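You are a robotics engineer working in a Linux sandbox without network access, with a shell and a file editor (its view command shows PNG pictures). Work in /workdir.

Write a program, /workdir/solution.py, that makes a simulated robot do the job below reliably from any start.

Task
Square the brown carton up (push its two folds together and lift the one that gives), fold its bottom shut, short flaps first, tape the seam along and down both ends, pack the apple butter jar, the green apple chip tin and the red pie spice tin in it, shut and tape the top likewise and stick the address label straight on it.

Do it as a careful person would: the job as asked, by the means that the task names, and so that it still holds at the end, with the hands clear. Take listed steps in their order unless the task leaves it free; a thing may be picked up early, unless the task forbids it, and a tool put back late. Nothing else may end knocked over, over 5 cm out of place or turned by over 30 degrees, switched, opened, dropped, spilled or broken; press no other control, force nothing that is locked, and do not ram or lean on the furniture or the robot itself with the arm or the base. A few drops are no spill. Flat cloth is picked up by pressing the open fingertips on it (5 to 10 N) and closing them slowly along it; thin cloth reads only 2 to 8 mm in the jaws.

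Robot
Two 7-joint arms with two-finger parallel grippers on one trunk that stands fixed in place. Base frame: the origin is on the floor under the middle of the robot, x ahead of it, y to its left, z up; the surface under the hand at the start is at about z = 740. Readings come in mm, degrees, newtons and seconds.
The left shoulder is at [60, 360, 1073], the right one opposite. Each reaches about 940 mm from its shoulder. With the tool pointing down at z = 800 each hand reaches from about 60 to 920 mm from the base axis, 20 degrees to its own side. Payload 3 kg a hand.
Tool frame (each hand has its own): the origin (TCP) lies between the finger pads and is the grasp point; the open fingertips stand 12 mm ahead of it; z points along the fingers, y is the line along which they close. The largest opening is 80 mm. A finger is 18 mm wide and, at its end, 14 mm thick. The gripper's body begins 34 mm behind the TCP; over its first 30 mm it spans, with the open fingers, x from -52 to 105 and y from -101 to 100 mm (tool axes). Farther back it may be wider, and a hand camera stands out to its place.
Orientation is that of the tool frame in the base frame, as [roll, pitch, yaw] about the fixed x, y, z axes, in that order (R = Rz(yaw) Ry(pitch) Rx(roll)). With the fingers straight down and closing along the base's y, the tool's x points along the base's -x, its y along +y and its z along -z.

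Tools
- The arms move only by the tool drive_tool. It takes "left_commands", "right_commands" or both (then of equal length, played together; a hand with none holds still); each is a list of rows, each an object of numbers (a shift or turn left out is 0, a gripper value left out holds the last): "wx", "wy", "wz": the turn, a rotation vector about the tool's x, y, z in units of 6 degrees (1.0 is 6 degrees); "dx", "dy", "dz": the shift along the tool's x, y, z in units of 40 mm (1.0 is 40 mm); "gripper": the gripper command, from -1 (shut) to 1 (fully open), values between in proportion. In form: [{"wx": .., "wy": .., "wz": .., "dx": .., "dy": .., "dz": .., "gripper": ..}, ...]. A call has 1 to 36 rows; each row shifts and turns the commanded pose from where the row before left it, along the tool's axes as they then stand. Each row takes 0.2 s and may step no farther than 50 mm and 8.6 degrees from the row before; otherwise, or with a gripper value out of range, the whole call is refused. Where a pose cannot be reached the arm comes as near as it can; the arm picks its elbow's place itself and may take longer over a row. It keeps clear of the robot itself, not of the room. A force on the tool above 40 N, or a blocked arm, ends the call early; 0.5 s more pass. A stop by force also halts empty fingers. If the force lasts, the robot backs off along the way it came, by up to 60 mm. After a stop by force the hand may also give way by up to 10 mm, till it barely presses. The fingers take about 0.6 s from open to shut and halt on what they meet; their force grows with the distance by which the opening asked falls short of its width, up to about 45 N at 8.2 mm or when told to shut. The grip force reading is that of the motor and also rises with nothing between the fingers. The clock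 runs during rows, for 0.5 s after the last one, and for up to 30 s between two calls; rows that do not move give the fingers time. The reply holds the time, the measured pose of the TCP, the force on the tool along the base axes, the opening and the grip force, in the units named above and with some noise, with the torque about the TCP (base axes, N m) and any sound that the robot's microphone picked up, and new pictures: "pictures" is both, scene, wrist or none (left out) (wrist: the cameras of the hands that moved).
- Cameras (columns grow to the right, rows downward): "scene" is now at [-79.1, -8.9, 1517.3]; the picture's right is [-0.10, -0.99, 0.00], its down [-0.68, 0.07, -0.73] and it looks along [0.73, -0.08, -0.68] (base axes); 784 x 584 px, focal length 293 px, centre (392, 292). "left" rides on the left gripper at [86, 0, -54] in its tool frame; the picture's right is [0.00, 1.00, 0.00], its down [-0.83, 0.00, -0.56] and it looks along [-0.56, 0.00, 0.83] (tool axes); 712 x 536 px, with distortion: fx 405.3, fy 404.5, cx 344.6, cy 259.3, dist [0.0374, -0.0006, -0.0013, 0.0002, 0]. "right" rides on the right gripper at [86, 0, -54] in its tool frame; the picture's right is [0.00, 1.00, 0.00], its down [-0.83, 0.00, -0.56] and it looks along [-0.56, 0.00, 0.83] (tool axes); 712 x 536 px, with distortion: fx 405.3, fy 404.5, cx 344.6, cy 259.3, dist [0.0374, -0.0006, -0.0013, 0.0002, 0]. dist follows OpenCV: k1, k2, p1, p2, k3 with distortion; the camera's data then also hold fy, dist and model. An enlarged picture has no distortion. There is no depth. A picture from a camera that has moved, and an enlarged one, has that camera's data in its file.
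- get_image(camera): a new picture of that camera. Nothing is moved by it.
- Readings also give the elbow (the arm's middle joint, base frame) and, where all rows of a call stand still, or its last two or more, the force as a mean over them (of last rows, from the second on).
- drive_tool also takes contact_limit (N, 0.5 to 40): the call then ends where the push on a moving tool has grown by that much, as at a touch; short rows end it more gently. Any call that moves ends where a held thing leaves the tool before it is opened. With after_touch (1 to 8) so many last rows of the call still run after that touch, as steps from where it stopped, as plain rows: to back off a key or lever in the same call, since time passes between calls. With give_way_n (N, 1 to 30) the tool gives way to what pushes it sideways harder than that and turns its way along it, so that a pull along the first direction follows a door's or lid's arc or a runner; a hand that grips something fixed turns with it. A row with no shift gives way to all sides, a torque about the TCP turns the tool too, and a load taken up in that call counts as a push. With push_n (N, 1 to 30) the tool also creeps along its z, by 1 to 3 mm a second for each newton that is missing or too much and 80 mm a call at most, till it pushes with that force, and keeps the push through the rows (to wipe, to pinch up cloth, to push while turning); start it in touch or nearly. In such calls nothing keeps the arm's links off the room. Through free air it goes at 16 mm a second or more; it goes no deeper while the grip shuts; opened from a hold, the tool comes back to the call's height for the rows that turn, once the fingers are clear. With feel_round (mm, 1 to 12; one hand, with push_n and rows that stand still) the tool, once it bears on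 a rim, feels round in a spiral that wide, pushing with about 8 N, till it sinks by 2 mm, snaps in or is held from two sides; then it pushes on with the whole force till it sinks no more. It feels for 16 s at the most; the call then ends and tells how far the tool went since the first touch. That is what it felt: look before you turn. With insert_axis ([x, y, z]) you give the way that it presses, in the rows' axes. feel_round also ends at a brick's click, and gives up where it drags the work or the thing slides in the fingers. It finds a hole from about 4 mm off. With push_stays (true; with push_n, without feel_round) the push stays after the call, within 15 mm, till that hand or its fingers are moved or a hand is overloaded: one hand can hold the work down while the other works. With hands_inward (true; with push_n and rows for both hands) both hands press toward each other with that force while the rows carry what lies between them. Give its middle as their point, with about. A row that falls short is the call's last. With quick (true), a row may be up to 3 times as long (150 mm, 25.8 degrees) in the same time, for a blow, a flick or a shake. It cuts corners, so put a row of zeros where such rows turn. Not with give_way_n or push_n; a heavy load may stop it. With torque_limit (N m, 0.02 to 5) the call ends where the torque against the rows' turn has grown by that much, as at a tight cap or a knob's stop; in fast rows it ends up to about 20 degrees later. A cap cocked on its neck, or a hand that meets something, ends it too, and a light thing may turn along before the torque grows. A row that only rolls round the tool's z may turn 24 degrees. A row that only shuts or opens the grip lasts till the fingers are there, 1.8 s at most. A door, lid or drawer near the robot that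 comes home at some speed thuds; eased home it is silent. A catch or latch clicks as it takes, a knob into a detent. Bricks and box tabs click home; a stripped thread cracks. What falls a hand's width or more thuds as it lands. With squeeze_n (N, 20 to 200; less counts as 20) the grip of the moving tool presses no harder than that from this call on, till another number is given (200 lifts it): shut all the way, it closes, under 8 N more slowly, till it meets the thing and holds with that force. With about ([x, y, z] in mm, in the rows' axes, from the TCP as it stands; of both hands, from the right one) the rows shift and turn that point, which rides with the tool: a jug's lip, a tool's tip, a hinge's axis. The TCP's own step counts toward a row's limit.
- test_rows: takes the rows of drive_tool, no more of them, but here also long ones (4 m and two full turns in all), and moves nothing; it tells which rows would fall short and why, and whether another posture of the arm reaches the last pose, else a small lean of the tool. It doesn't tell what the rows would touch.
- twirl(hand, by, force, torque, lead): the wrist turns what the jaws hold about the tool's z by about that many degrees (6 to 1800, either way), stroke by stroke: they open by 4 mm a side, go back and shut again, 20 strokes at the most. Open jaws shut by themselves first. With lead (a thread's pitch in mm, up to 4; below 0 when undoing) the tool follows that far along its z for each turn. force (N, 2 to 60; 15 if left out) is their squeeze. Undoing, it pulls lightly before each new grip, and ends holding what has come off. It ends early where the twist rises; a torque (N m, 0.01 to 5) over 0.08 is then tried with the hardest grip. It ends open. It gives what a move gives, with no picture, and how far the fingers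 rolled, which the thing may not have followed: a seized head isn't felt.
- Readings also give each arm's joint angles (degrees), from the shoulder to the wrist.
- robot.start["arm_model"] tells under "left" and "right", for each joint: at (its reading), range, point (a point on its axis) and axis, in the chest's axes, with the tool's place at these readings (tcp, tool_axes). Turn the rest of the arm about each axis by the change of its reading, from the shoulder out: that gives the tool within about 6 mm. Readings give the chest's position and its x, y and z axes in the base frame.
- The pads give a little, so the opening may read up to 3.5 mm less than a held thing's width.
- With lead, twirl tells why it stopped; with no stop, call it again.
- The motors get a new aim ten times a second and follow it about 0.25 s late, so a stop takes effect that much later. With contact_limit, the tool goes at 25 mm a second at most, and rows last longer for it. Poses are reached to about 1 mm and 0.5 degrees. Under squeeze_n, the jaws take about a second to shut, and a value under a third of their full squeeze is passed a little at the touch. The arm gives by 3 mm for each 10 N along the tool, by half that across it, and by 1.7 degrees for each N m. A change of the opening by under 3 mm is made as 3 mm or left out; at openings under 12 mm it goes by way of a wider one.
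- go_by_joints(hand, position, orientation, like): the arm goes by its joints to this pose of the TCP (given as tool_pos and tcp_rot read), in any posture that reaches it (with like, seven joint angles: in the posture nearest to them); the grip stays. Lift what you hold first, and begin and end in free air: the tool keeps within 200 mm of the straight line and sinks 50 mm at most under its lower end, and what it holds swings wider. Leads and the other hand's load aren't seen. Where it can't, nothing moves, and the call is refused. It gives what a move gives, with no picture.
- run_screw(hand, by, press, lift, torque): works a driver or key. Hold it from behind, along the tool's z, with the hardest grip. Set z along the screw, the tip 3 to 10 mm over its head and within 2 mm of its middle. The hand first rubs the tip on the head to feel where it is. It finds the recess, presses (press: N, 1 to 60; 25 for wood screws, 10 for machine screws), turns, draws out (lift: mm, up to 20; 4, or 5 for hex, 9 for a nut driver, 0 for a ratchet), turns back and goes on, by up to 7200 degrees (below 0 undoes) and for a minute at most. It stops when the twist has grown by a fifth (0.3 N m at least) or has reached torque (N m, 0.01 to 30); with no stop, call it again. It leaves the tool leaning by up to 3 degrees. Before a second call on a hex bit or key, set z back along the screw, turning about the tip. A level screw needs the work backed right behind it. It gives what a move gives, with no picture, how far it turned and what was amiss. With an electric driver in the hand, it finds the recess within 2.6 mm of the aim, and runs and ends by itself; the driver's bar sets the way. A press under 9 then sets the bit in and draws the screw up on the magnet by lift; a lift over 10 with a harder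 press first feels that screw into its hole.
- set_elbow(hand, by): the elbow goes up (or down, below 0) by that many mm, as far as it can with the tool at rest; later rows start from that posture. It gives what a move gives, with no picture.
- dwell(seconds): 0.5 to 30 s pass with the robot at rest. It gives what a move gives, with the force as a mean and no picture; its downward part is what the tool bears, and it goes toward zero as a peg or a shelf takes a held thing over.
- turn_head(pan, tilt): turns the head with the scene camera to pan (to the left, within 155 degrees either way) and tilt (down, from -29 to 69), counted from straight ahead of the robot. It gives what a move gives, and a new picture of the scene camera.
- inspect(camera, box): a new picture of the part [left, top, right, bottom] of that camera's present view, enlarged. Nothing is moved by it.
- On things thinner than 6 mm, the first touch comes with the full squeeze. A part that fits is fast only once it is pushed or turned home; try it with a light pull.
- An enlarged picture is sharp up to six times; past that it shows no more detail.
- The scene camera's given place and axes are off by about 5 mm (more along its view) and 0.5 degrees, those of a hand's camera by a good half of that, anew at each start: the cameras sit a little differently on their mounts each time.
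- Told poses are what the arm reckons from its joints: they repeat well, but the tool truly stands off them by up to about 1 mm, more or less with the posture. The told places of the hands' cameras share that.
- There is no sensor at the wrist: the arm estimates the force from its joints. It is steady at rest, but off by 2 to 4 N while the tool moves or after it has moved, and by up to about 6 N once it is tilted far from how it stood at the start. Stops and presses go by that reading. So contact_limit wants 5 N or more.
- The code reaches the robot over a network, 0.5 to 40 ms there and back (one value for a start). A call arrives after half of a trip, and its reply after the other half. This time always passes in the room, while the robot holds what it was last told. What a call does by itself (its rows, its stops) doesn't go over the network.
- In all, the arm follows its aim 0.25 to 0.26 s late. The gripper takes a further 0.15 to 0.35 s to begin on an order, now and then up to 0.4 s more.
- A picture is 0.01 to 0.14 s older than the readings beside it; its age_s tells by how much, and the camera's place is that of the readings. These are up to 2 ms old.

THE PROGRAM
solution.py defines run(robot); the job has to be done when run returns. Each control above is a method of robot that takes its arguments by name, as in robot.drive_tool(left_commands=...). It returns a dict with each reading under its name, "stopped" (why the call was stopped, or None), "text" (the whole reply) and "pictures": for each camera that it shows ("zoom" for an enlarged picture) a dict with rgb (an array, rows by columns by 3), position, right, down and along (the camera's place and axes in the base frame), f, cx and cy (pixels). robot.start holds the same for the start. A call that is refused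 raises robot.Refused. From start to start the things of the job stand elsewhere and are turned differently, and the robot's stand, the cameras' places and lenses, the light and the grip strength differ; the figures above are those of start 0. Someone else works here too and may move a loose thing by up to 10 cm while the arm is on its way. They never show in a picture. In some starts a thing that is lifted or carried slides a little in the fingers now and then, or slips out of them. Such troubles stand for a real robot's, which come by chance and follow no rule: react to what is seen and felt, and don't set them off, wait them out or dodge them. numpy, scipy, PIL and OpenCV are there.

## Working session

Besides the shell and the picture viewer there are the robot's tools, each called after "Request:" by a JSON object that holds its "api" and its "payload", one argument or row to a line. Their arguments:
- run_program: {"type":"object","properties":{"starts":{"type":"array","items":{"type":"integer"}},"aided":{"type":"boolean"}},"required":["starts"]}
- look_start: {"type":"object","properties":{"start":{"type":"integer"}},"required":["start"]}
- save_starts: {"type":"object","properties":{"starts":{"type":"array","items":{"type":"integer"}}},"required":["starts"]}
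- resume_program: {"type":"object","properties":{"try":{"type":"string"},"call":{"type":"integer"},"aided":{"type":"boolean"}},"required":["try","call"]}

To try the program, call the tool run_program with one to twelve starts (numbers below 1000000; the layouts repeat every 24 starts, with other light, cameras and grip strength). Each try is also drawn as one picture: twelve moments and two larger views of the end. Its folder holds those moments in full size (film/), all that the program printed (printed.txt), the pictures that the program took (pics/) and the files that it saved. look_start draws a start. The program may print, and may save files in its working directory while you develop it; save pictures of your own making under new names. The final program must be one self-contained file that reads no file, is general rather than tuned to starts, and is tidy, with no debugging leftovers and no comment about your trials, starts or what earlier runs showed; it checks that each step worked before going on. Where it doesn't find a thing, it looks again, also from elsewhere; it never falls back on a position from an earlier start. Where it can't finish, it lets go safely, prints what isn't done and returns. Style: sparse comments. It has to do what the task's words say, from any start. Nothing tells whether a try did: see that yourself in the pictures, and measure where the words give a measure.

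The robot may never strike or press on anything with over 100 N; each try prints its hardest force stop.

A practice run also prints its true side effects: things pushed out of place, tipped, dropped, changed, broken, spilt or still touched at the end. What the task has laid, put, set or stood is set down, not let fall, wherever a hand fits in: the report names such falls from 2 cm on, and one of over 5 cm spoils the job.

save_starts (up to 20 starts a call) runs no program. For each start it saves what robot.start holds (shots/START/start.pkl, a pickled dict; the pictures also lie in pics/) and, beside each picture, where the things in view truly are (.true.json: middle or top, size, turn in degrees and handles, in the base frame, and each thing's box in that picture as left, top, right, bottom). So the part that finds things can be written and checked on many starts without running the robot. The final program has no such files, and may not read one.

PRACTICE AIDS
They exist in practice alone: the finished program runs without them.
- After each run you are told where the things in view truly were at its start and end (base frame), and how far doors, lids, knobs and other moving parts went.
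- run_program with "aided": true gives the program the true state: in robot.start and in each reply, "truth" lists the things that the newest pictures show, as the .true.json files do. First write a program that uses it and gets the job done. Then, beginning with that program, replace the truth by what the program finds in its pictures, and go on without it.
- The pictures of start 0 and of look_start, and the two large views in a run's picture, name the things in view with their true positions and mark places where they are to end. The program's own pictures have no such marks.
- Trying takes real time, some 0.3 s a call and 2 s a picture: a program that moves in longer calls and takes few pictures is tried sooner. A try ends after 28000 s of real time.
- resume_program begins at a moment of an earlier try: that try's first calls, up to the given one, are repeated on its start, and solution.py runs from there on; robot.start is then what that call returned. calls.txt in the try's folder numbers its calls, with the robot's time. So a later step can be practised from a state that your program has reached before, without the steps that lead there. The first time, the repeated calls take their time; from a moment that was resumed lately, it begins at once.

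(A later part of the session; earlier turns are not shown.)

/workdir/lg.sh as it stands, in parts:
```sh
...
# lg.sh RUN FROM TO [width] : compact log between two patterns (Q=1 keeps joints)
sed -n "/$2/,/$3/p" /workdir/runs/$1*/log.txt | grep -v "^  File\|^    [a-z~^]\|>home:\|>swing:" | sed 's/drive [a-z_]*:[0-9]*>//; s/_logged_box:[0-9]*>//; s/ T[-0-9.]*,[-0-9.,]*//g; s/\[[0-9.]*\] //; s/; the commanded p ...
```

Request:
{"api": "run_program", "payload": {
  "starts": [33,44,46,47,25,28,32,34,26,27,30,36],
  "aided": true
}}

```text
start 33: the program ran to its end; ended at 994 s after 456 calls; force stops 0; side effects: none; picture: runs/075_start33/film.png
truly, at the start (base frame, mm): brown carton middle [608.0, 5.0, 742.0], turned -96.0 degrees; apple butter jar middle [306.0, -37.0, 773.0], turned 36.0 degrees; brown carton inside top [564.0, 9.0, 813.0], turned -96.0 degrees; green apple chip tin middle [480.0, 324.0, 775.0], turned -75.0 degrees; red pie spice tin middle [359.0, 152.0, 767.0], turned -9.0 degrees; address label middle [331.0, -328.0, 815.0], turned -113.0 degrees; brown carton right wall middle [591.0, -165.0, 744.0], turned to 2.0 degrees (shut 90.0, open 0.0); brown carton back wall middle [594.0, -134.0, 751.0], turned to 178.0 degrees (shut 90.0, open 0.0); brown carton right bottom flap middle [509.0, -156.0, 744.0], turned to -0.0 degrees (shut 90.0, open 0.0); brown carton back bottom flap middle [508.0, -126.0, 751.0], turned to 0.0 degrees (shut 90.0, open 0.0); brown carton right top flap middle [673.0, -173.0, 744.0], turned to -0.0 degrees (shut 90.0, open 0.0); brown carton back top flap middle [680.0, -143.0, 751.0], turned to 0.0 degrees (shut 90.0, open 0.0); brown carton left wall middle [611.0, 35.0, 748.0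], turned to 2.0 degrees (shut 90.0, open 0.0); label feeder middle [355.0, -338.0, 777.0], turned -113.0 degrees; brown carton left bottom flap middle [529.0, 43.0, 748.0], turned to 0.0 degrees (shut 90.0, open 0.0); brown carton left top flap middle [693.0, 26.0, 748.0], turned to 0.0 degrees (shut 90.0, open 0.0)
truly, at the end (base frame, mm): brown carton middle [542.0, 8.0, 792.0], turned -168.0 degrees; address label middle [530.0, 50.0, 845.0], turned -78.0 degrees; label feeder middle [355.0, -338.0, 777.0], turned -113.0 degrees; red tape gun middle [537.0, -533.0, 769.0], turned 3.0 degrees; brown carton back top flap middle [520.0, 114.0, 843.0], turned to 90.1 degrees (shut 90.0, open 0.0); brown carton back wall middle [513.0, 149.0, 792.0], turned to 90.2 degrees (shut 90.0, open 0.0); brown carton right top flap middle [463.0, 65.0, 839.0], turned to 89.8 degrees (shut 90.0, open 0.0); brown carton left top flap middle [592.0, 92.0, 839.0], turned to 89.8 degrees (shut 90.0, open 0.0)
truly, parts that move: brown carton right wall turns from 90 (shut) to 0 (open) degrees: 2 at the start, 2 to 135 on the way, 89.8 at the end; brown carton back wall turns from 90 (shut) to 0 (open) degrees: 178 at the start, 45 to 178 on the way, 90.2 at the end; brown carton right bottom flap turns from 90 (shut) to 0 (open) degrees: -0 at the start, -0 to 112.8 on the way, 89.8 at the end; brown carton back bottom flap turns from 90 (shut) to 0 (open) degrees: 0 at the start, -16.3 to 90.3 on the way, 90 at the end; brown carton right top flap turns from 90 (shut) to 0 (open) degrees: -0 at the start, -0.1 to 106.7 on the way, 89.8 at the end; brown carton back top flap turns from 90 (shut) to 0 (open) degrees: 0 at the start, -96.8 to 90.2 on the way, 90.1 at the end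; brown carton left wall turns from 90 (shut) to 0 (open) degrees: 2 at the start, 2 to 135 on the way, 89.8 at the end; brown carton left bottom flap turns from 90 (shut) to 0 (open) degrees: 0 at the start, 0 to 111.9 on the way, 89.7 at the end
done to gunback, call 456

start 44: the program ran to its end; ended at 1196 s after 538 calls; force stops 0; side effects: none; picture: runs/075_start44/film.png
truly, at the start (base frame, mm): brown carton middle [708.0, 52.0, 742.0], turned -86.0 degrees; apple butter jar middle [609.0, 210.0, 773.0], turned 110.0 degrees; brown carton inside top [663.0, 49.0, 813.0], turned -86.0 degrees; green apple chip tin middle [803.0, 371.0, 775.0], turned -131.0 degrees; red pie spice tin middle [904.0, 62.0, 767.0], turned -176.0 degrees; address label middle [774.0, -282.0, 815.0], turned -71.0 degrees; brown carton back bottom flap middle [631.0, -94.0, 751.0], turned to 0.0 degrees (shut 90.0, open 0.0); brown carton back wall middle [717.0, -88.0, 751.0], turned to 178.0 degrees (shut 90.0, open 0.0); brown carton front bottom flap middle [622.0, 46.0, 742.0], turned to 0.0 degrees (shut 90.0, open 0.0); brown carton left bottom flap middle [623.0, 76.0, 748.0], turned to 0.0 degrees (shut 90.0, open 0.0); brown carton left wall middle [706.0, 82.0, 748.0], turned to 2.0 degrees (shut 90.0, open 0.0); brown carton back top flap middle [804.0, -82.0, 751.0], turned to 0.0 degrees (shut 90.0, open 0.0); label feeder middle [799.0, -274.0, 777.0], turned -71.0 degrees; brown carton front top flap middle [794.0, 58.0, 742.0], turned to 0.0 degrees (shut 90.0, open 0.0); brown carton left top flap middle [788.0, 88.0, 748.0], turned to 0.0 degrees (shut 90.0, open 0.0)
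truly, at the end (base frame, mm): brown carton middle [641.0, -87.0, 792.0], turned 178.0 degrees; address label middle [647.0, -42.0, 845.0], turned -92.0 degrees; red tape gun middle [776.0, -449.0, 769.0], turned -3.0 degrees
truly, parts that move: brown carton back bottom flap turns from 90 (shut) to 0 (open) degrees: 0 at the start, -12.3 to 90.3 on the way, 90 at the end; brown carton back wall turns from 90 (shut) to 0 (open) degrees: 178 at the start, 45 to 178 on the way, 90.1 at the end; brown carton front bottom flap turns from 90 (shut) to 0 (open) degrees: 0 at the start, -0.2 to 90.2 on the way, 90 at the end; brown carton left bottom flap turns from 90 (shut) to 0 (open) degrees: 0 at the start, 0 to 110.7 on the way, 89.7 at the end; brown carton left wall turns from 90 (shut) to 0 (open) degrees: 2 at the start, 2 to 135 on the way, 89.9 at the end; brown carton back top flap turns from 90 (shut) to 0 (open) degrees: 0 at the start, -97.7 to 90.3 on the way, 90.3 at the end; brown carton front top flap turns from 90 (shut) to 0 (open) degrees: 0 at the start, -95.7 to 90.3 on the way, 90.3 at the end; brown carton left top flap turns from 90 (shut) to 0 (open) degrees: 0 at the start, -7.6 to 107.2 on the way, 89.9 at the end
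Trying again: stopped in row 6 (right hand): the held thing left the tool; the commanded pose is now the measured one
Trying again: the red pie spice tin is not where it was
Trying again: the tape does not run along the seam and down both ends
done to gunback, call 538

start 46: the program ran to its end; ended at 1224 s after 557 calls; force stops 0; side effects: none; picture: runs/075_start46/film.png
truly, at the start (base frame, mm): brown carton middle [587.0, 181.0, 742.0], turned -88.0 degrees; apple butter jar middle [789.0, 324.0, 773.0], turned 128.0 degrees; brown carton inside top [543.0, 180.0, 813.0], turned -88.0 degrees; green apple chip tin middle [836.0, 224.0, 775.0], turned 150.0 degrees; red pie spice tin middle [604.0, 394.0, 767.0], turned 114.0 degrees; address label middle [720.0, -197.0, 815.0], turned -84.0 degrees; brown carton back wall middle [592.0, 41.0, 751.0], turned to 178.0 degrees (shut 90.0, open 0.0); brown carton back bottom flap middle [506.0, 38.0, 751.0], turned to 0.0 degrees (shut 90.0, open 0.0); brown carton back top flap middle [679.0, 45.0, 751.0], turned to 0.0 degrees (shut 90.0, open 0.0); brown carton left bottom flap middle [504.0, 208.0, 748.0], turned to 0.0 degrees (shut 90.0, open 0.0); brown carton left wall middle [586.0, 211.0, 748.0], turned to 2.0 degrees (shut 90.0, open 0.0); brown carton front bottom flap middle [501.0, 178.0, 742.0], turned to 0.0 degrees (shut 90.0, open 0.0); label feeder middle [746.0, -194.0, 777.0], turned -84.0 degrees; brown carton left top flap middle [669.0, 214.0, 748.0], turned to 0.0 degrees (shut 90.0, open 0.0); brown carton front top flap middle [674.0, 184.0, 742.0], turned to 0.0 degrees (shut 90.0, open 0.0); leaflet middle [949.0, -54.0, 873.0], turned -89.0 degrees
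truly, at the end (base frame, mm): brown carton middle [616.0, -61.0, 792.0], turned -179.0 degrees; address label middle [611.0, -18.0, 845.0], turned -89.0 degrees; red tape gun middle [693.0, -425.0, 769.0], turned 14.0 degrees
truly, parts that move: brown carton back wall turns from 90 (shut) to 0 (open) degrees: 178 at the start, 45 to 178 on the way, 90.2 at the end; brown carton back bottom flap turns from 90 (shut) to 0 (open) degrees: 0 at the start, -15.1 to 90.2 on the way, 90 at the end; brown carton back top flap turns from 90 (shut) to 0 (open) degrees: 0 at the start, -96.4 to 90.2 on the way, 90.2 at the end; brown carton left bottom flap turns from 90 (shut) to 0 (open) degrees: 0 at the start, 0 to 113.5 on the way, 89.7 at the end; brown carton left wall turns from 90 (shut) to 0 (open) degrees: 2 at the start, 2 to 135 on the way, 89.8 at the end; brown carton front bottom flap turns from 90 (shut) to 0 (open) degrees: 0 at the start, -0.2 to 90.3 on the way, 90 at the end; brown carton left top flap turns from 90 (shut) to 0 (open) degrees: 0 at the start, -8.7 to 104.4 on the way, 89.8 at the end; brown carton front top flap turns from 90 (shut) to 0 (open) degrees: 0 at the start, -95.9 to 90.2 on the way, 90.2 at the end
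Trying again: the tape does not run along the seam and down both ends
Trying again: the tape does not run along the seam and down both ends
done to gunback, call 557

start 47: the program ran to its end; ended at 1081 s after 499 calls; force stops 1, the hardest at 40 N; side effects: parcel label is still touched; picture: runs/075_start47/film.png
truly, at the start (base frame, mm): brown carton middle [709.0, 43.0, 742.0], turned -78.0 degrees; apple butter jar middle [865.0, 303.0, 773.0], turned 65.0 degrees; brown carton inside top [666.0, 34.0, 813.0], turned -78.0 degrees; green apple chip tin middle [765.0, 343.0, 775.0], turned -168.0 degrees; red pie spice tin middle [555.0, 189.0, 767.0], turned -149.0 degrees; address label middle [632.0, -300.0, 815.0], turned -89.0 degrees; label feeder middle [658.0, -300.0, 777.0], turned -89.0 degrees; brown carton back bottom flap middle [654.0, -112.0, 751.0], turned to 0.0 degrees (shut 90.0, open 0.0); brown carton right bottom flap middle [665.0, -140.0, 744.0], turned to -0.0 degrees (shut 90.0, open 0.0); brown carton front bottom flap middle [625.0, 25.0, 742.0], turned to 0.0 degrees (shut 90.0, open 0.0); brown carton back wall middle [739.0, -93.0, 751.0], turned to 178.0 degrees (shut 90.0, open 0.0); brown carton left bottom flap middle [622.0, 55.0, 748.0], turned to 0.0 degrees (shut 90.0, open 0.0); brown carton left wall middle [703.0, 73.0, 748.0], turned to 2.0 degrees (shut 90.0, open 0.0)
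truly, at the end (base frame, mm): brown carton middle [613.0, -60.0, 792.0], turned -179.0 degrees; address label middle [448.0, 450.0, 995.0], turned 0.0 degrees; brown carton front top flap middle [612.0, -24.0, 843.0], turned to 90.0 degrees (shut 90.0, open 0.0); brown carton back top flap middle [610.0, 48.0, 843.0], turned to 90.1 degrees (shut 90.0, open 0.0); brown carton right top flap middle [545.0, 11.0, 839.0], turned to 89.7 degrees (shut 90.0, open 0.0); brown carton left top flap middle [677.0, 14.0, 839.0], turned to 89.7 degrees (shut 90.0, open 0.0); brown carton right wall middle [509.0, 10.0, 792.0], turned to 89.8 degrees (shut 90.0, open 0.0); brown carton back wall middle [609.0, 84.0, 792.0], turned to 90.2 degrees (shut 90.0, open 0.0); brown carton left wall middle [713.0, 15.0, 792.0], turned to 89.8 degrees (shut 90.0, open 0.0); label feeder middle [658.0, -300.0, 777.0], turned -89.0 degrees
truly, parts that move: brown carton back bottom flap turns from 90 (shut) to 0 (open) degrees: 0 at the start, -15.8 to 90.3 on the way, 90 at the end; brown carton right bottom flap turns from 90 (shut) to 0 (open) degrees: -0 at the start, -0 to 112.3 on the way, 89.7 at the end; brown carton front bottom flap turns from 90 (shut) to 0 (open) degrees: 0 at the start, 0 to 90.3 on the way, 90 at the end; brown carton back wall turns from 90 (shut) to 0 (open) degrees: 178 at the start, 45 to 178 on the way, 90.2 at the end; brown carton left bottom flap turns from 90 (shut) to 0 (open) degrees: 0 at the start, 0 to 110.2 on the way, 89.7 at the end; brown carton left wall turns from 90 (shut) to 0 (open) degrees: 2 at the start, 2 to 135 on the way, 89.8 at the end; brown carton left top flap turns from 90 (shut) to 0 (open) degrees: 0 at the start,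 -10.2 to 107.7 on the way, 89.7 at the end; brown carton front top flap turns from 90 (shut) to 0 (open) degrees: 0 at the start, -97.3 to 90.1 on the way, 90 at the end
Trying again: the tape does not run along the seam and down both ends
Trying again: stopped in row 4 (left hand): the force on the tool passed its limit at 40 N (the readings are from after the stop); the commanded pose is now the measured one
Trying again: the address label is not to be seen
FAILED label at call 499: Trouble('the address label is not to be seen')

start 25: the program ran to its end; ended at 200 s after 122 calls; force stops 1, the hardest at 40 N; side effects: none; picture: runs/075_start25/film.png
truly, at the start (base frame, mm): brown carton middle [730.0, -40.0, 742.0], turned -90.0 degrees; apple butter jar middle [653.0, 194.0, 773.0], turned -56.0 degrees; brown carton inside top [685.0, -40.0, 813.0], turned -90.0 degrees; green apple chip tin middle [687.0, 276.0, 775.0], turned 80.0 degrees; red pie spice tin middle [719.0, 100.0, 767.0], turned -21.0 degrees; address label middle [650.0, -390.0, 815.0], turned -90.0 degrees; brown carton back bottom flap middle [644.0, -180.0, 751.0], turned to 0.0 degrees (shut 90.0, open 0.0); label feeder middle [676.0, -390.0, 777.0], turned -90.0 degrees; brown carton back wall middle [730.0, -180.0, 751.0], turned to 178.0 degrees (shut 90.0, open 0.0); brown carton left bottom flap middle [648.0, -10.0, 748.0], turned to 0.0 degrees (shut 90.0, open 0.0); brown carton front bottom flap middle [644.0, -40.0, 742.0], turned to 0.0 degrees (shut 90.0, open 0.0); brown carton back top flap middle [816.0, -180.0, 751.0], turned to 0.0 degrees (shut 90.0, open 0.0); brown carton left wall middle [730.0, -10.0, 748.0], turned to 2.0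 degrees (shut 90.0, open 0.0); red tape gun middle [779.0, -526.0, 769.0], turned 10.0 degrees; brown carton front top flap middle [816.0, -40.0, 742.0], turned to 0.0 degrees (shut 90.0, open 0.0); brown carton left top flap middle [812.0, -10.0, 748.0], turned to 0.0 degrees (shut 90.0, open 0.0)
truly, at the end (base frame, mm): brown carton middle [648.0, 34.0, 742.0], turned -90.0 degrees; apple butter jar middle [806.0, 377.0, 773.0], turned -56.0 degrees; brown carton inside top [603.0, 34.0, 813.0], turned -90.0 degrees; green apple chip tin middle [605.0, 374.0, 775.0], turned 50.0 degrees; red pie spice tin middle [706.0, 375.0, 767.0], turned 24.0 degrees; address label middle [650.0, -390.0, 815.0], turned -90.0 degrees; brown carton back wall middle [647.0, -65.0, 845.0], turned to 134.9 degrees (shut 90.0, open 0.0); brown carton back bottom flap middle [561.0, -64.0, 845.0], turned to 0.0 degrees (shut 90.0, open 0.0); brown carton back top flap middle [734.0, -65.0, 845.0], turned to 0.0 degrees (shut 90.0, open 0.0); brown carton left wall middle [648.0, 86.0, 795.0], turned to 45.1 degrees (shut 90.0, open 0.0); brown carton left bottom flap middle [566.0, 86.0, 795.0], turned to -0.0 degrees (shut 90.0, open 0.0); brown carton right wall middle [647.0, -117.0, 792.0], turned to 45.1 degrees (shut 90.0, open 0.0); brown carton right bottom flap middle [565.0, -116.0, 792.0], turned to -0.0 degrees (shut 90.0, open 0.0); brown carton left top flap middle [731.0, 85.0, 795.0], turned to -0.0 degrees (shut 90.0, open 0.0); brown carton right top flap middle [730.0, -117.0, 792.0], turned to -0.0 degrees (shut 90.0, open 0.0); brown carton front bottom flap middle [562.0, 34.0, 742.0], turned to 0.1 degrees (shut 90.0, open 0.0)
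truly, parts that move: brown carton back bottom flap turns from 90 (shut) to 0 (open) degrees: 0 at the start, 0 to 0 on the way, 0 at the end; brown carton back wall turns from 90 (shut) to 0 (open) degrees: 178 at the start, 79.1 to 178 on the way, 134.9 at the end; brown carton left bottom flap turns from 90 (shut) to 0 (open) degrees: 0 at the start, 0 to 0 on the way, -0 at the end; brown carton front bottom flap turns from 90 (shut) to 0 (open) degrees: 0 at the start, 0 to 0.1 on the way, 0.1 at the end; brown carton back top flap turns from 90 (shut) to 0 (open) degrees: 0 at the start, 0 to 0 on the way, 0 at the end; brown carton left wall turns from 90 (shut) to 0 (open) degrees: 2 at the start, 2 to 100.9 on the way, 45.1 at the end; brown carton front top flap turns from 90 (shut) to 0 (open) degrees: 0 at the start, 0 to 0.1 on the way, 0 at the end; brown carton left top flap turns from 90 (shut) to 0 (open) degrees: 0 at the start, 0 to 0 on the way, -0 at the end
Trying again: stopped in row 3 (right hand): the force on the tool passed its limit at 40 N (the readings are from after the stop); the commanded pose is now the measured one
Trying again: the flat carton is not to be seen
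Trying again: the flat carton is not to be seen
FAILED square at call 122: Trouble('the flat carton is not to be seen')

start 28: the program ran to its end; ended at 1059 s after 488 calls; force stops 0; side effects: none; picture: runs/075_start28/film.png
truly, at the start (base frame, mm): brown carton middle [699.0, -10.0, 742.0], turned -98.0 degrees; apple butter jar middle [664.0, 163.0, 773.0], turned 157.0 degrees; brown carton inside top [655.0, -3.0, 813.0], turned -98.0 degrees; green apple chip tin middle [726.0, 317.0, 775.0], turned 114.0 degrees; red pie spice tin middle [747.0, 179.0, 767.0], turned -142.0 degrees; address label middle [646.0, -312.0, 815.0], turned -94.0 degrees; label feeder middle [672.0, -314.0, 777.0], turned -94.0 degrees; brown carton right bottom flap middle [594.0, -167.0, 744.0], turned to -0.0 degrees (shut 90.0, open 0.0); brown carton back bottom flap middle [594.0, -136.0, 751.0], turned to 0.0 degrees (shut 90.0, open 0.0); brown carton back wall middle [680.0, -148.0, 751.0], turned to 178.0 degrees (shut 90.0, open 0.0); brown carton left bottom flap middle [622.0, 32.0, 748.0], turned to 0.0 degrees (shut 90.0, open 0.0); brown carton back top flap middle [765.0, -160.0, 751.0], turned to 0.0 degrees (shut 90.0, open 0.0); brown carton front bottom flap middle [614.0, 2.0, 742.0], turned to 0.0 degrees (shut 90.0, open 0.0); brown carton left wall middle [703.0, 20.0, 748.0], turned to 2.0 degrees (shut 90.0, open 0.0); red tape gun middle [829.0, -489.0, 769.0], turned 13.0 degrees; brown carton left top flap middle [785.0, 9.0, 748.0], turned to 0.0 degrees (shut 90.0, open 0.0)
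truly, at the end (base frame, mm): brown carton middle [639.0, -85.0, 792.0], turned 178.0 degrees; address label middle [638.0, -39.0, 845.0], turned -92.0 degrees; label feeder middle [672.0, -314.0, 777.0], turned -94.0 degrees
truly, parts that move: brown carton right bottom flap turns from 90 (shut) to 0 (open) degrees: -0 at the start, -0 to 110.5 on the way, 89.7 at the end; brown carton back bottom flap turns from 90 (shut) to 0 (open) degrees: 0 at the start, -13.1 to 90.3 on the way, 90 at the end; brown carton back wall turns from 90 (shut) to 0 (open) degrees: 178 at the start, 45 to 178 on the way, 90.1 at the end; brown carton left bottom flap turns from 90 (shut) to 0 (open) degrees: 0 at the start, 0 to 110.2 on the way, 89.7 at the end; brown carton back top flap turns from 90 (shut) to 0 (open) degrees: 0 at the start, -97.6 to 90.1 on the way, 90.1 at the end; brown carton front bottom flap turns from 90 (shut) to 0 (open) degrees: 0 at the start, -0.2 to 90.3 on the way, 90 at the end; brown carton left wall turns from 90 (shut) to 0 (open) degrees: 2 at the start, 2 to 135 on the way, 89.9 at the end; brown carton left top flap turns from 90 (shut) to 0 (open) degrees: 0 at the start, -8.2 to 107.7 on the way, 89.7 at the end
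done to gunback, call 488

start 32: the program ran to its end; ended at 51 s after 44 calls; force stops 0; side effects: none; picture: runs/075_start32/film.png
truly, at the start (base frame, mm): brown carton middle [676.0, 35.0, 742.0], turned -95.0 degrees; apple butter jar middle [713.0, 202.0, 773.0], turned -156.0 degrees; brown carton inside top [631.0, 38.0, 813.0], turned -95.0 degrees; green apple chip tin middle [920.0, 117.0, 775.0], turned 140.0 degrees; red pie spice tin middle [721.0, 314.0, 767.0], turned 102.0 degrees; address label middle [704.0, -290.0, 815.0], turned -91.0 degrees; label feeder middle [730.0, -290.0, 777.0], turned -91.0 degrees; brown carton right bottom flap middle [579.0, -128.0, 744.0], turned to -0.0 degrees (shut 90.0, open 0.0); brown carton back bottom flap middle [578.0, -97.0, 751.0], turned to 0.0 degrees (shut 90.0, open 0.0); brown carton right wall middle [661.0, -135.0, 744.0], turned to 2.0 degrees (shut 90.0, open 0.0); brown carton back wall middle [664.0, -105.0, 751.0], turned to 178.0 degrees (shut 90.0, open 0.0); brown carton left bottom flap middle [596.0, 72.0, 748.0], turned to 0.0 degrees (shut 90.0, open 0.0); brown carton front bottom flap middle [590.0, 42.0, 742.0], turned to 0.0 degrees (shut 90.0, open 0.0); brown carton right top flap middle [743.0, -142.0, 744.0], turned to -0.0 degrees (shut 90.0, open 0.0); brown carton back top flap middle [750.0, -112.0, 751.0], turned to 0.0 degrees (shut 90.0, open 0.0); brown carton left wall middle [678.0, 65.0, 748.0], turned to 2.0 degrees (shut 90.0, open 0.0)
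truly, at the end (base frame, mm): brown carton middle [676.0, 35.0, 742.0], turned -95.0 degrees; apple butter jar middle [713.0, 202.0, 773.0], turned -156.0 degrees; brown carton inside top [631.0, 38.0, 813.0], turned -95.0 degrees; green apple chip tin middle [957.0, 51.0, 767.0], turned -149.0 degrees; red pie spice tin middle [721.0, 314.0, 767.0], turned 102.0 degrees; address label middle [704.0, -290.0, 815.0], turned -91.0 degrees; label feeder middle [730.0, -290.0, 777.0], turned -91.0 degrees
truly, parts that move: brown carton right bottom flap turns from 90 (shut) to 0 (open) degrees: -0 at the start, -0 to -0 on the way, -0 at the end; brown carton back bottom flap turns from 90 (shut) to 0 (open) degrees: 0 at the start, 0 to 0 on the way, 0 at the end; brown carton right wall turns from 90 (shut) to 0 (open) degrees: 2 at the start, 2 to 2 on the way, 2 at the end; brown carton back wall turns from 90 (shut) to 0 (open) degrees: 178 at the start, 178 to 178 on the way, 178 at the end; brown carton left bottom flap turns from 90 (shut) to 0 (open) degrees: 0 at the start, 0 to 0 on the way, 0 at the end; brown carton front bottom flap turns from 90 (shut) to 0 (open) degrees: 0 at the start, 0 to 0 on the way, 0 at the end; brown carton right top flap turns from 90 (shut) to 0 (open) degrees: -0 at the start, -0 to -0 on the way, -0 at the end; brown carton back top flap turns from 90 (shut) to 0 (open) degrees: 0 at the start, 0 to 0 on the way, 0 at the end
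Trying again: stopped in row 8 (left hand): the held thing left the tool; the commanded pose is now the measured one
Trying again: the goods stand so that the hand cannot get at them
Trying again: the goods stand so that the hand cannot get at them
Trying again: the goods stand so that the hand cannot get at them
Trying again: the goods stand so that the hand cannot get at them
FAILED room at call 44: Trouble('the goods stand so that the hand cannot get at them')

start 34: the program ran to its end; ended at 988 s after 452 calls; force stops 0; side effects: none; picture: runs/075_start34/film.png
truly, at the start (base frame, mm): brown carton middle [628.0, 76.0, 742.0], turned -72.0 degrees; apple butter jar middle [694.0, 418.0, 773.0], turned -8.0 degrees; brown carton inside top [585.0, 63.0, 813.0], turned -72.0 degrees; green apple chip tin middle [684.0, 279.0, 775.0], turned 80.0 degrees; red pie spice tin middle [550.0, 255.0, 767.0], turned -96.0 degrees; address label middle [689.0, -266.0, 815.0], turned -108.0 degrees; brown carton back bottom flap middle [589.0, -83.0, 751.0], turned to 0.0 degrees (shut 90.0, open 0.0); brown carton front bottom flap middle [546.0, 50.0, 742.0], turned to 0.0 degrees (shut 90.0, open 0.0); brown carton left bottom flap middle [540.0, 80.0, 748.0], turned to 0.0 degrees (shut 90.0, open 0.0); brown carton left wall middle [619.0, 105.0, 748.0], turned to 2.0 degrees (shut 90.0, open 0.0); brown carton back wall middle [671.0, -57.0, 751.0], turned to 178.0 degrees (shut 90.0, open 0.0); brown carton left top flap middle [697.0, 130.0, 748.0], turned to 0.0 degrees (shut 90.0, open 0.0)
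truly, at the end (base frame, mm): brown carton middle [610.0, -62.0, 792.0], turned -178.0 degrees; address label middle [607.0, -18.0, 845.0], turned -89.0 degrees; red tape gun middle [718.0, -475.0, 769.0], turned 21.0 degrees; label feeder middle [713.0, -274.0, 777.0], turned -108.0 degrees
truly, parts that move: brown carton back bottom flap turns from 90 (shut) to 0 (open) degrees: 0 at the start, -15.4 to 90.1 on the way, 90 at the end; brown carton front bottom flap turns from 90 (shut) to 0 (open) degrees: 0 at the start, -1 to 90.1 on the way, 90 at the end; brown carton left bottom flap turns from 90 (shut) to 0 (open) degrees: 0 at the start, 0 to 112.7 on the way, 89.7 at the end; brown carton left wall turns from 90 (shut) to 0 (open) degrees: 2 at the start, 2 to 135 on the way, 89.9 at the end; brown carton back wall turns from 90 (shut) to 0 (open) degrees: 178 at the start, 45 to 178 on the way, 90.1 at the end; brown carton left top flap turns from 90 (shut) to 0 (open) degrees: 0 at the start, -9.1 to 107 on the way, 89.9 at the end; brown carton right bottom flap turns from 90 (shut) to 0 (open) degrees: -0 at the start, -0 to 111.3 on the way, 89.7 at the end; brown carton front top flap turns from 90 (shut) to 0 (open) degrees: 0 at the start, -96.8 to 90.3 on the way, 90.2 at the end
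done to gunback, call 452

start 26: the program ran to its end; ended at 463 s after 218 calls; force stops 0; side effects: none; picture: runs/075_start26/film.png
truly, at the start (base frame, mm): brown carton middle [658.0, 51.0, 742.0], turned -65.0 degrees; apple butter jar middle [588.0, 221.0, 773.0], turned -140.0 degrees; brown carton inside top [618.0, 32.0, 813.0], turned -65.0 degrees; green apple chip tin middle [638.0, 328.0, 775.0], turned 119.0 degrees; red pie spice tin middle [732.0, 236.0, 767.0], turned 157.0 degrees; address label middle [673.0, -275.0, 815.0], turned -77.0 degrees; brown carton back bottom flap middle [638.0, -113.0, 751.0], turned to 0.0 degrees (shut 90.0, open 0.0); label feeder middle [698.0, -269.0, 777.0], turned -77.0 degrees; brown carton back wall middle [716.0, -77.0, 751.0], turned to 178.0 degrees (shut 90.0, open 0.0); brown carton back top flap middle [795.0, -41.0, 751.0], turned to 0.0 degrees (shut 90.0, open 0.0); brown carton front bottom flap middle [580.0, 15.0, 742.0], turned to 0.0 degrees (shut 90.0, open 0.0); brown carton left bottom flap middle [571.0, 44.0, 748.0], turned to 0.0 degrees (shut 90.0, open 0.0); brown carton left wall middle [646.0, 78.0, 748.0], turned to 2.0 degrees (shut 90.0, open 0.0); brown carton front top flap middle [737.0, 87.0, 742.0], turned to 0.0 degrees (shut 90.0, open 0.0); brown carton left top flap middle [721.0, 112.0, 748.0], turned to 0.0 degrees (shut 90.0, open 0.0); leaflet middle [993.0, -105.0, 873.0], turned -94.0 degrees
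truly, at the end (base frame, mm): brown carton middle [617.0, -62.0, 861.0], turned 1.0 degrees; apple butter jar middle [655.0, 461.0, 773.0], turned -140.0 degrees; brown carton inside top [616.0, 10.0, 906.0], turned 1.0 degrees; green apple chip tin middle [559.0, 442.0, 775.0], turned 118.0 degrees; red pie spice tin middle [554.0, 541.0, 767.0], turned 97.0 degrees; address label middle [673.0, -275.0, 815.0], turned -77.0 degrees; brown carton right bottom flap middle [683.0, 11.0, 910.0], turned to 86.9 degrees (shut 90.0, open 0.0); brown carton right wall middle [718.0, 11.0, 861.0], turned to 89.9 degrees (shut 90.0, open 0.0); brown carton front bottom flap middle [617.0, -34.0, 934.0], turned to 51.5 degrees (shut 90.0, open 0.0); brown carton back bottom flap middle [616.0, 54.0, 934.0], turned to 51.4 degrees (shut 90.0, open 0.0); brown carton right top flap middle [718.0, 11.0, 779.0], turned to -0.0 degrees (shut 90.0, open 0.0); brown carton back wall middle [615.0, 81.0, 861.0], turned to 90.1 degrees (shut 90.0, open 0.0); brown carton left bottom flap middle [550.0, 9.0, 910.0], turned to 86.9 degrees (shut 90.0, open 0.0); brown carton front top flap middle [617.0, -61.0, 775.0], turned to 1.4 degrees (shut 90.0, open 0.0); brown carton back top flap middle [615.0, 81.0, 775.0], turned to 0.6 degrees (shut 90.0, open 0.0); brown carton left wall middle [515.0, 8.0, 861.0], turned to 89.9 degrees (shut 90.0, open 0.0)
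truly, parts that move: brown carton back bottom flap turns from 90 (shut) to 0 (open) degrees: 0 at the start, -16.2 to 90.3 on the way, 51.4 at the end; brown carton back wall turns from 90 (shut) to 0 (open) degrees: 178 at the start, 45 to 178 on the way, 90.1 at the end; brown carton back top flap turns from 90 (shut) to 0 (open) degrees: 0 at the start, -0.1 to 2.6 on the way, 0.6 at the end; brown carton front bottom flap turns from 90 (shut) to 0 (open) degrees: 0 at the start, -0.6 to 90 on the way, 51.5 at the end; brown carton left bottom flap turns from 90 (shut) to 0 (open) degrees: 0 at the start, 0 to 112.2 on the way, 86.9 at the end; brown carton left wall turns from 90 (shut) to 0 (open) degrees: 2 at the start, 2 to 135 on the way, 89.9 at the end; brown carton front top flap turns from 90 (shut) to 0 (open) degrees: 0 at the start, 0 to 1.6 on the way, 1.4 at the end; brown carton left top flap turns from 90 (shut) to 0 (open) degrees: 0 at the start, 0 to 0 on the way, 0 at the end
Trying again: stopped in row 1 (right hand): the held thing left the tool; the commanded pose is now the measured one
Trying again: a pose was out of reach
Trying again: a pose was out of reach
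Trying again: a pose was out of reach
Trying again: a pose was out of reach
Trying again: a pose was out of reach
FAILED tape1 at call 218: OutOfReach('a pose was out of reach')

start 27: the program ran to its end; ended at 1042 s after 486 calls; force stops 0; side effects: none; picture: runs/075_start27/film.png
truly, at the start (base frame, mm): brown carton middle [680.0, 110.0, 742.0], turned -90.0 degrees; apple butter jar middle [656.0, 328.0, 773.0], turned -22.0 degrees; brown carton inside top [635.0, 110.0, 813.0], turned -90.0 degrees; green apple chip tin middle [789.0, 412.0, 775.0], turned -95.0 degrees; red pie spice tin middle [800.0, 318.0, 767.0], turned -49.0 degrees; address label middle [600.0, -240.0, 815.0], turned -90.0 degrees; brown carton back bottom flap middle [594.0, -30.0, 751.0], turned to 0.0 degrees (shut 90.0, open 0.0); label feeder middle [626.0, -240.0, 777.0], turned -90.0 degrees; brown carton back wall middle [680.0, -30.0, 751.0], turned to 178.0 degrees (shut 90.0, open 0.0); brown carton front bottom flap middle [594.0, 110.0, 742.0], turned to 0.0 degrees (shut 90.0, open 0.0); brown carton left bottom flap middle [598.0, 140.0, 748.0], turned to 0.0 degrees (shut 90.0, open 0.0); brown carton back top flap middle [766.0, -30.0, 751.0], turned to 0.0 degrees (shut 90.0, open 0.0); brown carton left wall middle [680.0, 140.0, 748.0], turned to 2.0 degrees (shut 90.0, open 0.0); brown carton front top flap middle [766.0, 110.0, 742.0], turned to 0.0 degrees (shut 90.0, open 0.0); brown carton left top flap middle [762.0, 140.0, 748.0], turned to 0.0 degrees (shut 90.0, open 0.0)
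truly, at the end (base frame, mm): brown carton middle [610.0, -62.0, 792.0], turned -179.0 degrees; address label middle [607.0, -19.0, 845.0], turned -89.0 degrees; label feeder middle [626.0, -240.0, 777.0], turned -90.0 degrees; red tape gun middle [729.0, -375.0, 769.0], turned 10.0 degrees
truly, parts that move: brown carton back bottom flap turns from 90 (shut) to 0 (open) degrees: 0 at the start, -10.5 to 90.3 on the way, 90 at the end; brown carton back wall turns from 90 (shut) to 0 (open) degrees: 178 at the start, 45 to 178 on the way, 90.2 at the end; brown carton front bottom flap turns from 90 (shut) to 0 (open) degrees: 0 at the start, -0.1 to 90.3 on the way, 90 at the end; brown carton left bottom flap turns from 90 (shut) to 0 (open) degrees: 0 at the start, 0 to 110.9 on the way, 89.7 at the end; brown carton back top flap turns from 90 (shut) to 0 (open) degrees: 0 at the start, -97.2 to 90.1 on the way, 90.1 at the end; brown carton left wall turns from 90 (shut) to 0 (open) degrees: 2 at the start, 2 to 135 on the way, 89.8 at the end; brown carton front top flap turns from 90 (shut) to 0 (open) degrees: 0 at the start, -95.8 to 90.2 on the way, 90.1 at the end; brown carton left top flap turns from 90 (shut) to 0 (open) degrees: 0 at the start, -5.9 to 106.9 on the way, 89.7 at the end
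Trying again: stopped in row 4 (left hand): the held thing left the tool; the commanded pose is now the measured one
done to gunback, call 486

start 30: the program ran to its end; ended at 1129 s after 515 calls; force stops 2, the hardest at 48 N; side effects: parcel label is still touched; picture: runs/075_start30/film.png
truly, at the start (base frame, mm): brown carton middle [648.0, 80.0, 742.0], turned -72.0 degrees; apple butter jar middle [591.0, 297.0, 773.0], turned 178.0 degrees; brown carton inside top [606.0, 66.0, 813.0], turned -72.0 degrees; green apple chip tin middle [807.0, 351.0, 775.0], turned -105.0 degrees; red pie spice tin middle [728.0, 383.0, 767.0], turned 83.0 degrees; address label middle [542.0, -258.0, 815.0], turned -107.0 degrees; brown carton back bottom flap middle [609.0, -80.0, 751.0], turned to 0.0 degrees (shut 90.0, open 0.0); brown carton back wall middle [691.0, -53.0, 751.0], turned to 178.0 degrees (shut 90.0, open 0.0); label feeder middle [566.0, -266.0, 777.0], turned -107.0 degrees; brown carton back top flap middle [774.0, -26.0, 751.0], turned to 0.0 degrees (shut 90.0, open 0.0); brown carton front bottom flap middle [566.0, 53.0, 742.0], turned to 0.0 degrees (shut 90.0, open 0.0); brown carton left bottom flap middle [560.0, 83.0, 748.0], turned to 0.0 degrees (shut 90.0, open 0.0); brown carton left wall middle [639.0, 108.0, 748.0], turned to 2.0 degrees (shut 90.0, open 0.0); brown carton front top flap middle [730.0, 107.0, 742.0], turned to 0.0 degrees (shut 90.0, open 0.0); brown carton left top flap middle [717.0, 134.0, 748.0], turned to 0.0 degrees (shut 90.0, open 0.0); leaflet middle [1019.0, -24.0, 873.0], turned -86.0 degrees
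truly, at the end (base frame, mm): brown carton middle [611.0, -56.0, 792.0], turned -179.0 degrees; address label middle [450.0, 450.0, 997.0], turned 0.0 degrees; brown carton right top flap middle [544.0, 14.0, 839.0], turned to 89.8 degrees (shut 90.0, open 0.0); brown carton front top flap middle [610.0, -21.0, 843.0], turned to 90.1 degrees (shut 90.0, open 0.0); brown carton back top flap middle [609.0, 52.0, 843.0], turned to 90.2 degrees (shut 90.0, open 0.0); brown carton left top flap middle [676.0, 17.0, 839.0], turned to 89.8 degrees (shut 90.0, open 0.0); brown carton right wall middle [508.0, 14.0, 792.0], turned to 89.9 degrees (shut 90.0, open 0.0); brown carton back wall middle [608.0, 87.0, 792.0], turned to 90.1 degrees (shut 90.0, open 0.0); brown carton left wall middle [712.0, 17.0, 792.0], turned to 89.9 degrees (shut 90.0, open 0.0); label feeder middle [566.0, -266.0, 777.0], turned -107.0 degrees
truly, parts that move: brown carton back bottom flap turns from 90 (shut) to 0 (open) degrees: 0 at the start, -16.6 to 90.2 on the way, 90 at the end; brown carton back wall turns from 90 (shut) to 0 (open) degrees: 178 at the start, 45 to 178 on the way, 90.1 at the end; brown carton back top flap turns from 90 (shut) to 0 (open) degrees: 0 at the start, -98.5 to 90.2 on the way, 90.2 at the end; brown carton front bottom flap turns from 90 (shut) to 0 (open) degrees: 0 at the start, -0.4 to 90.2 on the way, 90 at the end; brown carton left bottom flap turns from 90 (shut) to 0 (open) degrees: 0 at the start, 0 to 110.5 on the way, 89.7 at the end; brown carton left wall turns from 90 (shut) to 0 (open) degrees: 2 at the start, 2 to 135 on the way, 89.9 at the end; brown carton front top flap turns from 90 (shut) to 0 (open) degrees: 0 at the start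, -95.8 to 90.1 on the way, 90.1 at the end; brown carton left top flap turns from 90 (shut) to 0 (open) degrees: 0 at the start, -15.9 to 106.6 on the way, 89.8 at the end
Trying again: the tape does not run along the seam and down both ends
Trying again: stopped in row 10 (left hand): the force on the tool passed its limit at 40 N (the readings are from after the stop); the commanded pose is now the measured one
Trying again: stopped in row 3 (left hand): the force on the tool passed its limit at 48 N (the readings are from after the stop); the commanded pose is now the measured one
Trying again: the address label is not to be seen
FAILED label at call 515: Trouble('the address label is not to be seen')

start 36: the program ran to its end; ended at 1023 s after 475 calls; force stops 0; side effects: none; picture: runs/075_start36/film.png
truly, at the start (base frame, mm): brown carton middle [638.0, -40.0, 742.0], turned -92.0 degrees; apple butter jar middle [512.0, 133.0, 773.0], turned 94.0 degrees; brown carton inside top [593.0, -39.0, 813.0], turned -92.0 degrees; green apple chip tin middle [830.0, 49.0, 775.0], turned -126.0 degrees; red pie spice tin middle [670.0, 158.0, 767.0], turned -140.0 degrees; address label middle [621.0, -350.0, 815.0], turned -117.0 degrees; label feeder middle [644.0, -362.0, 777.0], turned -117.0 degrees; brown carton right bottom flap middle [551.0, -208.0, 744.0], turned to -0.0 degrees (shut 90.0, open 0.0); brown carton right wall middle [633.0, -211.0, 744.0], turned to 2.0 degrees (shut 90.0, open 0.0); brown carton back bottom flap middle [548.0, -178.0, 751.0], turned to 0.0 degrees (shut 90.0, open 0.0); brown carton back wall middle [634.0, -180.0, 751.0], turned to 178.0 degrees (shut 90.0, open 0.0); brown carton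 right top flap middle [716.0, -213.0, 744.0], turned to -0.0 degrees (shut 90.0, open 0.0); brown carton back top flap middle [720.0, -183.0, 751.0], turned to 0.0 degrees (shut 90.0, open 0.0); brown carton left wall middle [638.0, -10.0, 748.0], turned to 2.0 degrees (shut 90.0, open 0.0); brown carton left bottom flap middle [556.0, -8.0, 748.0], turned to 0.0 degrees (shut 90.0, open 0.0); red tape gun middle [740.0, -526.0, 769.0], turned -8.0 degrees
truly, at the end (base frame, mm): brown carton middle [611.0, -58.0, 792.0], turned -179.0 degrees; address label middle [612.0, -13.0, 845.0], turned -88.0 degrees; label feeder middle [645.0, -363.0, 777.0], turned -116.0 degrees; red tape gun middle [741.0, -524.0, 769.0], turned -8.0 degrees
truly, parts that move: brown carton right bottom flap turns from 90 (shut) to 0 (open) degrees: -0 at the start, -0 to 112.6 on the way, 89.7 at the end; brown carton right wall turns from 90 (shut) to 0 (open) degrees: 2 at the start, 2 to 135 on the way, 89.9 at the end; brown carton back bottom flap turns from 90 (shut) to 0 (open) degrees: 0 at the start, -13 to 90.1 on the way, 90 at the end; brown carton back wall turns from 90 (shut) to 0 (open) degrees: 178 at the start, 45 to 178 on the way, 90.1 at the end; brown carton right top flap turns from 90 (shut) to 0 (open) degrees: -0 at the start, -0 to 106.8 on the way, 89.9 at the end; brown carton back top flap turns from 90 (shut) to 0 (open) degrees: 0 at the start, -96.8 to 90.3 on the way, 90.3 at the end; brown carton left wall turns from 90 (shut) to 0 (open) degrees: 2 at the start, 2 to 135 on the way, 89.9 at the end; brown carton left bottom flap turns from 90 (shut) to 0 (open) degrees: 0 at the start, 0 to 111.2 on the way, 89.7 at the end
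done to gunback, call 475
```

```bash
cd /workdir; for s in 47 30; do sed -n '/== tape2/,$p' runs/075_start$s/log.txt | grep "choose_pinch\|take_label\|stick_label\|!!" | grep -v "^  File\|^    [a-z~^]\|get_i\|locate_label" | sed 's/; the commanded.*//; s/(the readings.*//; s/drive [a-z_]*:[0-9]*>//' | head -16 | cut -c1-190; echo; done
```

```text
470 [1040.5] choose_pinch:1811 |r p278.6,-739.7,1152.0 F-0.3,-3.0,-0.4 o79.9 g0 q-28,-25,-27,129,-12,74,11 
471 [1043.3] go_by choose_pinch:1813>swing:680 |l p566.7,-16.4,1019.1 F0.1,-0.2,2.3 o79.9 g0 q10,10,31,123,-84,35,19 
472 [1043.3] test_ choose_pinch:1817>reaches:675
      choose_pinch Pinch(hand='left', skew=0)
473 [1047.2] take_label:1832 |l p567.7,-303.5,868.4 F0.1,-0.2,1.5 o40.0 g0 q42,65,30,61,-87,59,12 
474 [1049.6] take_label:1833 |l p582.8,-302.7,823.8 F-0.4,0.8,-0.4 o40.0 g0 q43,72,28,54,-88,56,12 
476 [1050.8] take_label:1837 |l p587.3,-302.7,838.1 F-0.9,-0.8,0.1 o0.4 g44 q43,70,28,55,-88,57,12 STOP stopped in row 4 (left hand): the force on the tool passed its limit at 40 N 
!! Trying again: stopped in row 4 (left hand): the force on the tool passed its limit at 40 N 
477 [1052.7] let_go:716 |l p542.0,-303.4,877.3 F0.0,-0.3,0.3 o0.4 g44 q43,60,29,68,-87,59,17 
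478 [1054.4] let_go:716 |r p278.9,-738.5,1212.3 F2.1,-3.5,-2.6 o79.9 g0 q-28,-25,-26,121,-11,82,10 
!! Trying again: the address label is not to be seen
490 [1070.5] let_go:716 |r p592.7,-0.6,1128.3 F1.9,-2.0,-2.2 o79.9 g0 q24,15,12,90,-3,75,36 
!! FAILED label at call 499: Trouble('the address label is not to be seen')

486 [1087.4] choose_pinch:1811 |r p280.2,-740.0,1149.0 F1.7,2.2,-0.6 o80.0 g0 q-25,-25,-30,129,-13,74,11 
487 [1090.3] go_by choose_pinch:1813>swing:680 |l p563.7,-13.6,1019.2 F0.8,0.6,-0.2 o79.8 g0 q9,10,31,124,-85,34,19 
488 [1090.3] test_ choose_pinch:1817>reaches:675
      choose_pinch Pinch(hand='left', skew=0)
489 [1093.9] take_label:1832 |l p481.6,-240.3,867.1 F-0.4,0.0,-0.9 o39.7 g0 q32,44,31,99,-102,43,24 
490 [1096.2] take_label:1833 |l p495.1,-244.3,822.1 F-1.4,0.1,-0.1 o39.7 g0 q33,51,29,94,-106,42,26 
492 [1097.4] take_label:1837 |l p499.9,-245.8,836.8 F0.2,-0.8,-0.3 o0.4 g44 q33,49,29,94,-106,42,27 STOP stopped in row 3 (left hand): the force on the tool passed its limit at 48 N 
!! Trying again: stopped in row 3 (left hand): the force on the tool passed its limit at 48 N 
493 [1099.1] let_go:716 |l p456.1,-232.1,875.0 F1.3,0.1,-1.6 o0.4 g44 q33,40,31,104,-103,44,29 
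494 [1100.9] let_go:716 |r p279.7,-740.4,1209.1 F0.7,1.3,-0.9 o80.0 g0 q-25,-25,-28,121,-12,82,11 
!! Trying again: the address label is not to be seen
506 [1118.0] let_go:716 |r p541.0,-0.3,1125.3 F1.7,2.4,-1.5 o80.0 g0 q24,8,14,101,-2,72,38 
!! FAILED label at call 515: Trouble('the address label is not to be seen')
```

```bash
cd /workdir; sed -n '/== room/,/Trying again/p' runs/075_start25/log.txt | grep "open_carton\|overbend\|follow" | sed 's/; the commanded.*//; s/(the readings.*//; s/drive [a-z_]*:[0-9]*>//; s/ q[-0-9,]*//g' | cut -c1-190; echo; sed -n '/== room/,/== square/p' runs/075_start28/log.txt | grep "open_carton\|overbend\|follow" | sed 's/; the commanded.*//; s/(the readings.*//; s/drive [a-z_]*:[0-9]*>//; s/ q[-0-9,]*//g' | cut -c1-190 | tail -12
```

```text
76 [124.9] open_carton:1131 |l p652.6,230.0,881.6 F0.9,0.1,2.7 o45.1 g0 |r p648.6,-132.4,888.4 F-0.8,1.1,-1.4 o36.4 g0 
77 [126.4] open_carton:1132 |l p652.1,230.3,786.5 F0.2,-2.4,0.5 o45.1 g0 |r p649.2,-134.0,797.2 F-0.3,1.8,-1.2 o36.4 g0 
78 [128.6] open_carton:1133 |l p652.2,231.0,753.2 F-0.1,-0.5,2.7 o45.1 g0 |r p649.4,-133.6,767.1 F-0.9,1.2,0.3 o36.4 g0 
79 [130.4] open_carton:1137 |l p652.4,219.0,753.3 F-0.3,0.5,2.0 o45.1 g0 |r p649.3,-121.6,766.9 F-1.5,-0.6,-1.7 o36.4 g0 
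80 [131.9] open_carton:1137 |l p652.7,214.8,753.2 F-1.6,11.1,2.7 o45.1 g0 |r p650.4,-119.1,767.2 F-1.5,-9.7,-1.3 o38.1 g4 
81 [133.9] open_carton:1137 |l p653.5,214.6,753.0 F-0.7,24.0,2.3 o45.1 g0 |r p652.8,-117.7,767.4 F-2.0,-21.4,-0.3 o40.2 g10 
82 [135.2] open_carton:1137 |l p653.8,214.2,752.9 F-0.2,29.0,2.9 o45.1 g0 |r p653.2,-117.2,767.5 F-1.6,-27.4,0.8 o41.3 g12 
83 [138.2] follow:1129 |l p653.4,208.5,752.7 F-1.0,15.4,2.7 o45.1 g0 |r p651.2,-117.8,808.4 F-0.8,-12.0,-0.1 o38.5 g6 
84 [144.3] follow:1129 |l p652.8,89.8,769.2 F-0.3,3.6,1.6 o45.1 g0 |r p649.5,-118.2,901.4 F-0.8,-1.6,4.7 o35.7 g0 
85 [146.4] open_carton:1153 |r p650.0,-102.3,901.4 F-3.3,-4.6,14.8 o35.7 g0 
86 [147.5] open_carton:1155 |l p651.5,97.4,769.4 F-0.2,-1.4,1.9 o45.1 g0 STOP stopped in row 3 (right hand): the force on the tool passed its limit at 40 N 

111 [178.4] open_carton:1137 |l p646.2,231.8,753.7 F1.4,32.3,6.7 o45.0 g0 |r p649.9,-101.5,765.1 F-0.7,-30.4,2.3 o40.6 g14 
112 [181.4] follow:1129 |l p645.9,224.6,753.4 F0.3,17.9,2.2 o45.0 g0 |r p648.8,-103.2,806.4 F0.9,-16.0,0.4 o38.3 g6 
113 [187.5] follow:1129 |l p645.6,108.0,768.5 F2.6,7.6,-1.5 o45.0 g0 |r p647.9,-102.6,901.6 F1.3,-1.8,4.4 o36.2 g0 
114 [189.6] open_carton:1153 |r p648.1,-88.1,901.8 F-2.8,-7.6,13.2 o36.3 g0 
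115 [191.5] open_carton:1155 |l p645.0,149.2,789.4 F2.4,0.6,-0.7 o45.0 g0 
116 [196.2] open_carton:1156 |l p450.2,450.7,1050.0 F1.5,1.3,1.0 o45.0 g0 
117 [197.7] overbend:1163 |r p648.5,-60.6,898.9 F1.2,-1.3,6.9 o35.8 g0 
118 [200.6] overbend:1169 |r p646.8,2.4,859.6 F0.4,-2.4,2.1 o36.1 g0 
119 [202.7] overbend:1170 |r p647.1,2.8,858.2 F-1.5,-2.5,8.9 o36.0 g0 
120 [231.2] dwell square_up:1187>overbend:1171 |l p450.4,450.7,1049.9 F0.6,1.5,1.9 o45.0 g0 |r p647.7,2.4,858.4 F0.2,-2.7,8.6 o36.0 g0 
121 [235.8] overbend:1174 |r p647.1,-97.8,911.4 F1.3,-2.1,-1.8 o36.2 g0 
122 [239.3] overbend:1175 |r p450.0,-450.5,1051.5 F0.5,0.1,-0.4 o36.2 g0 
```

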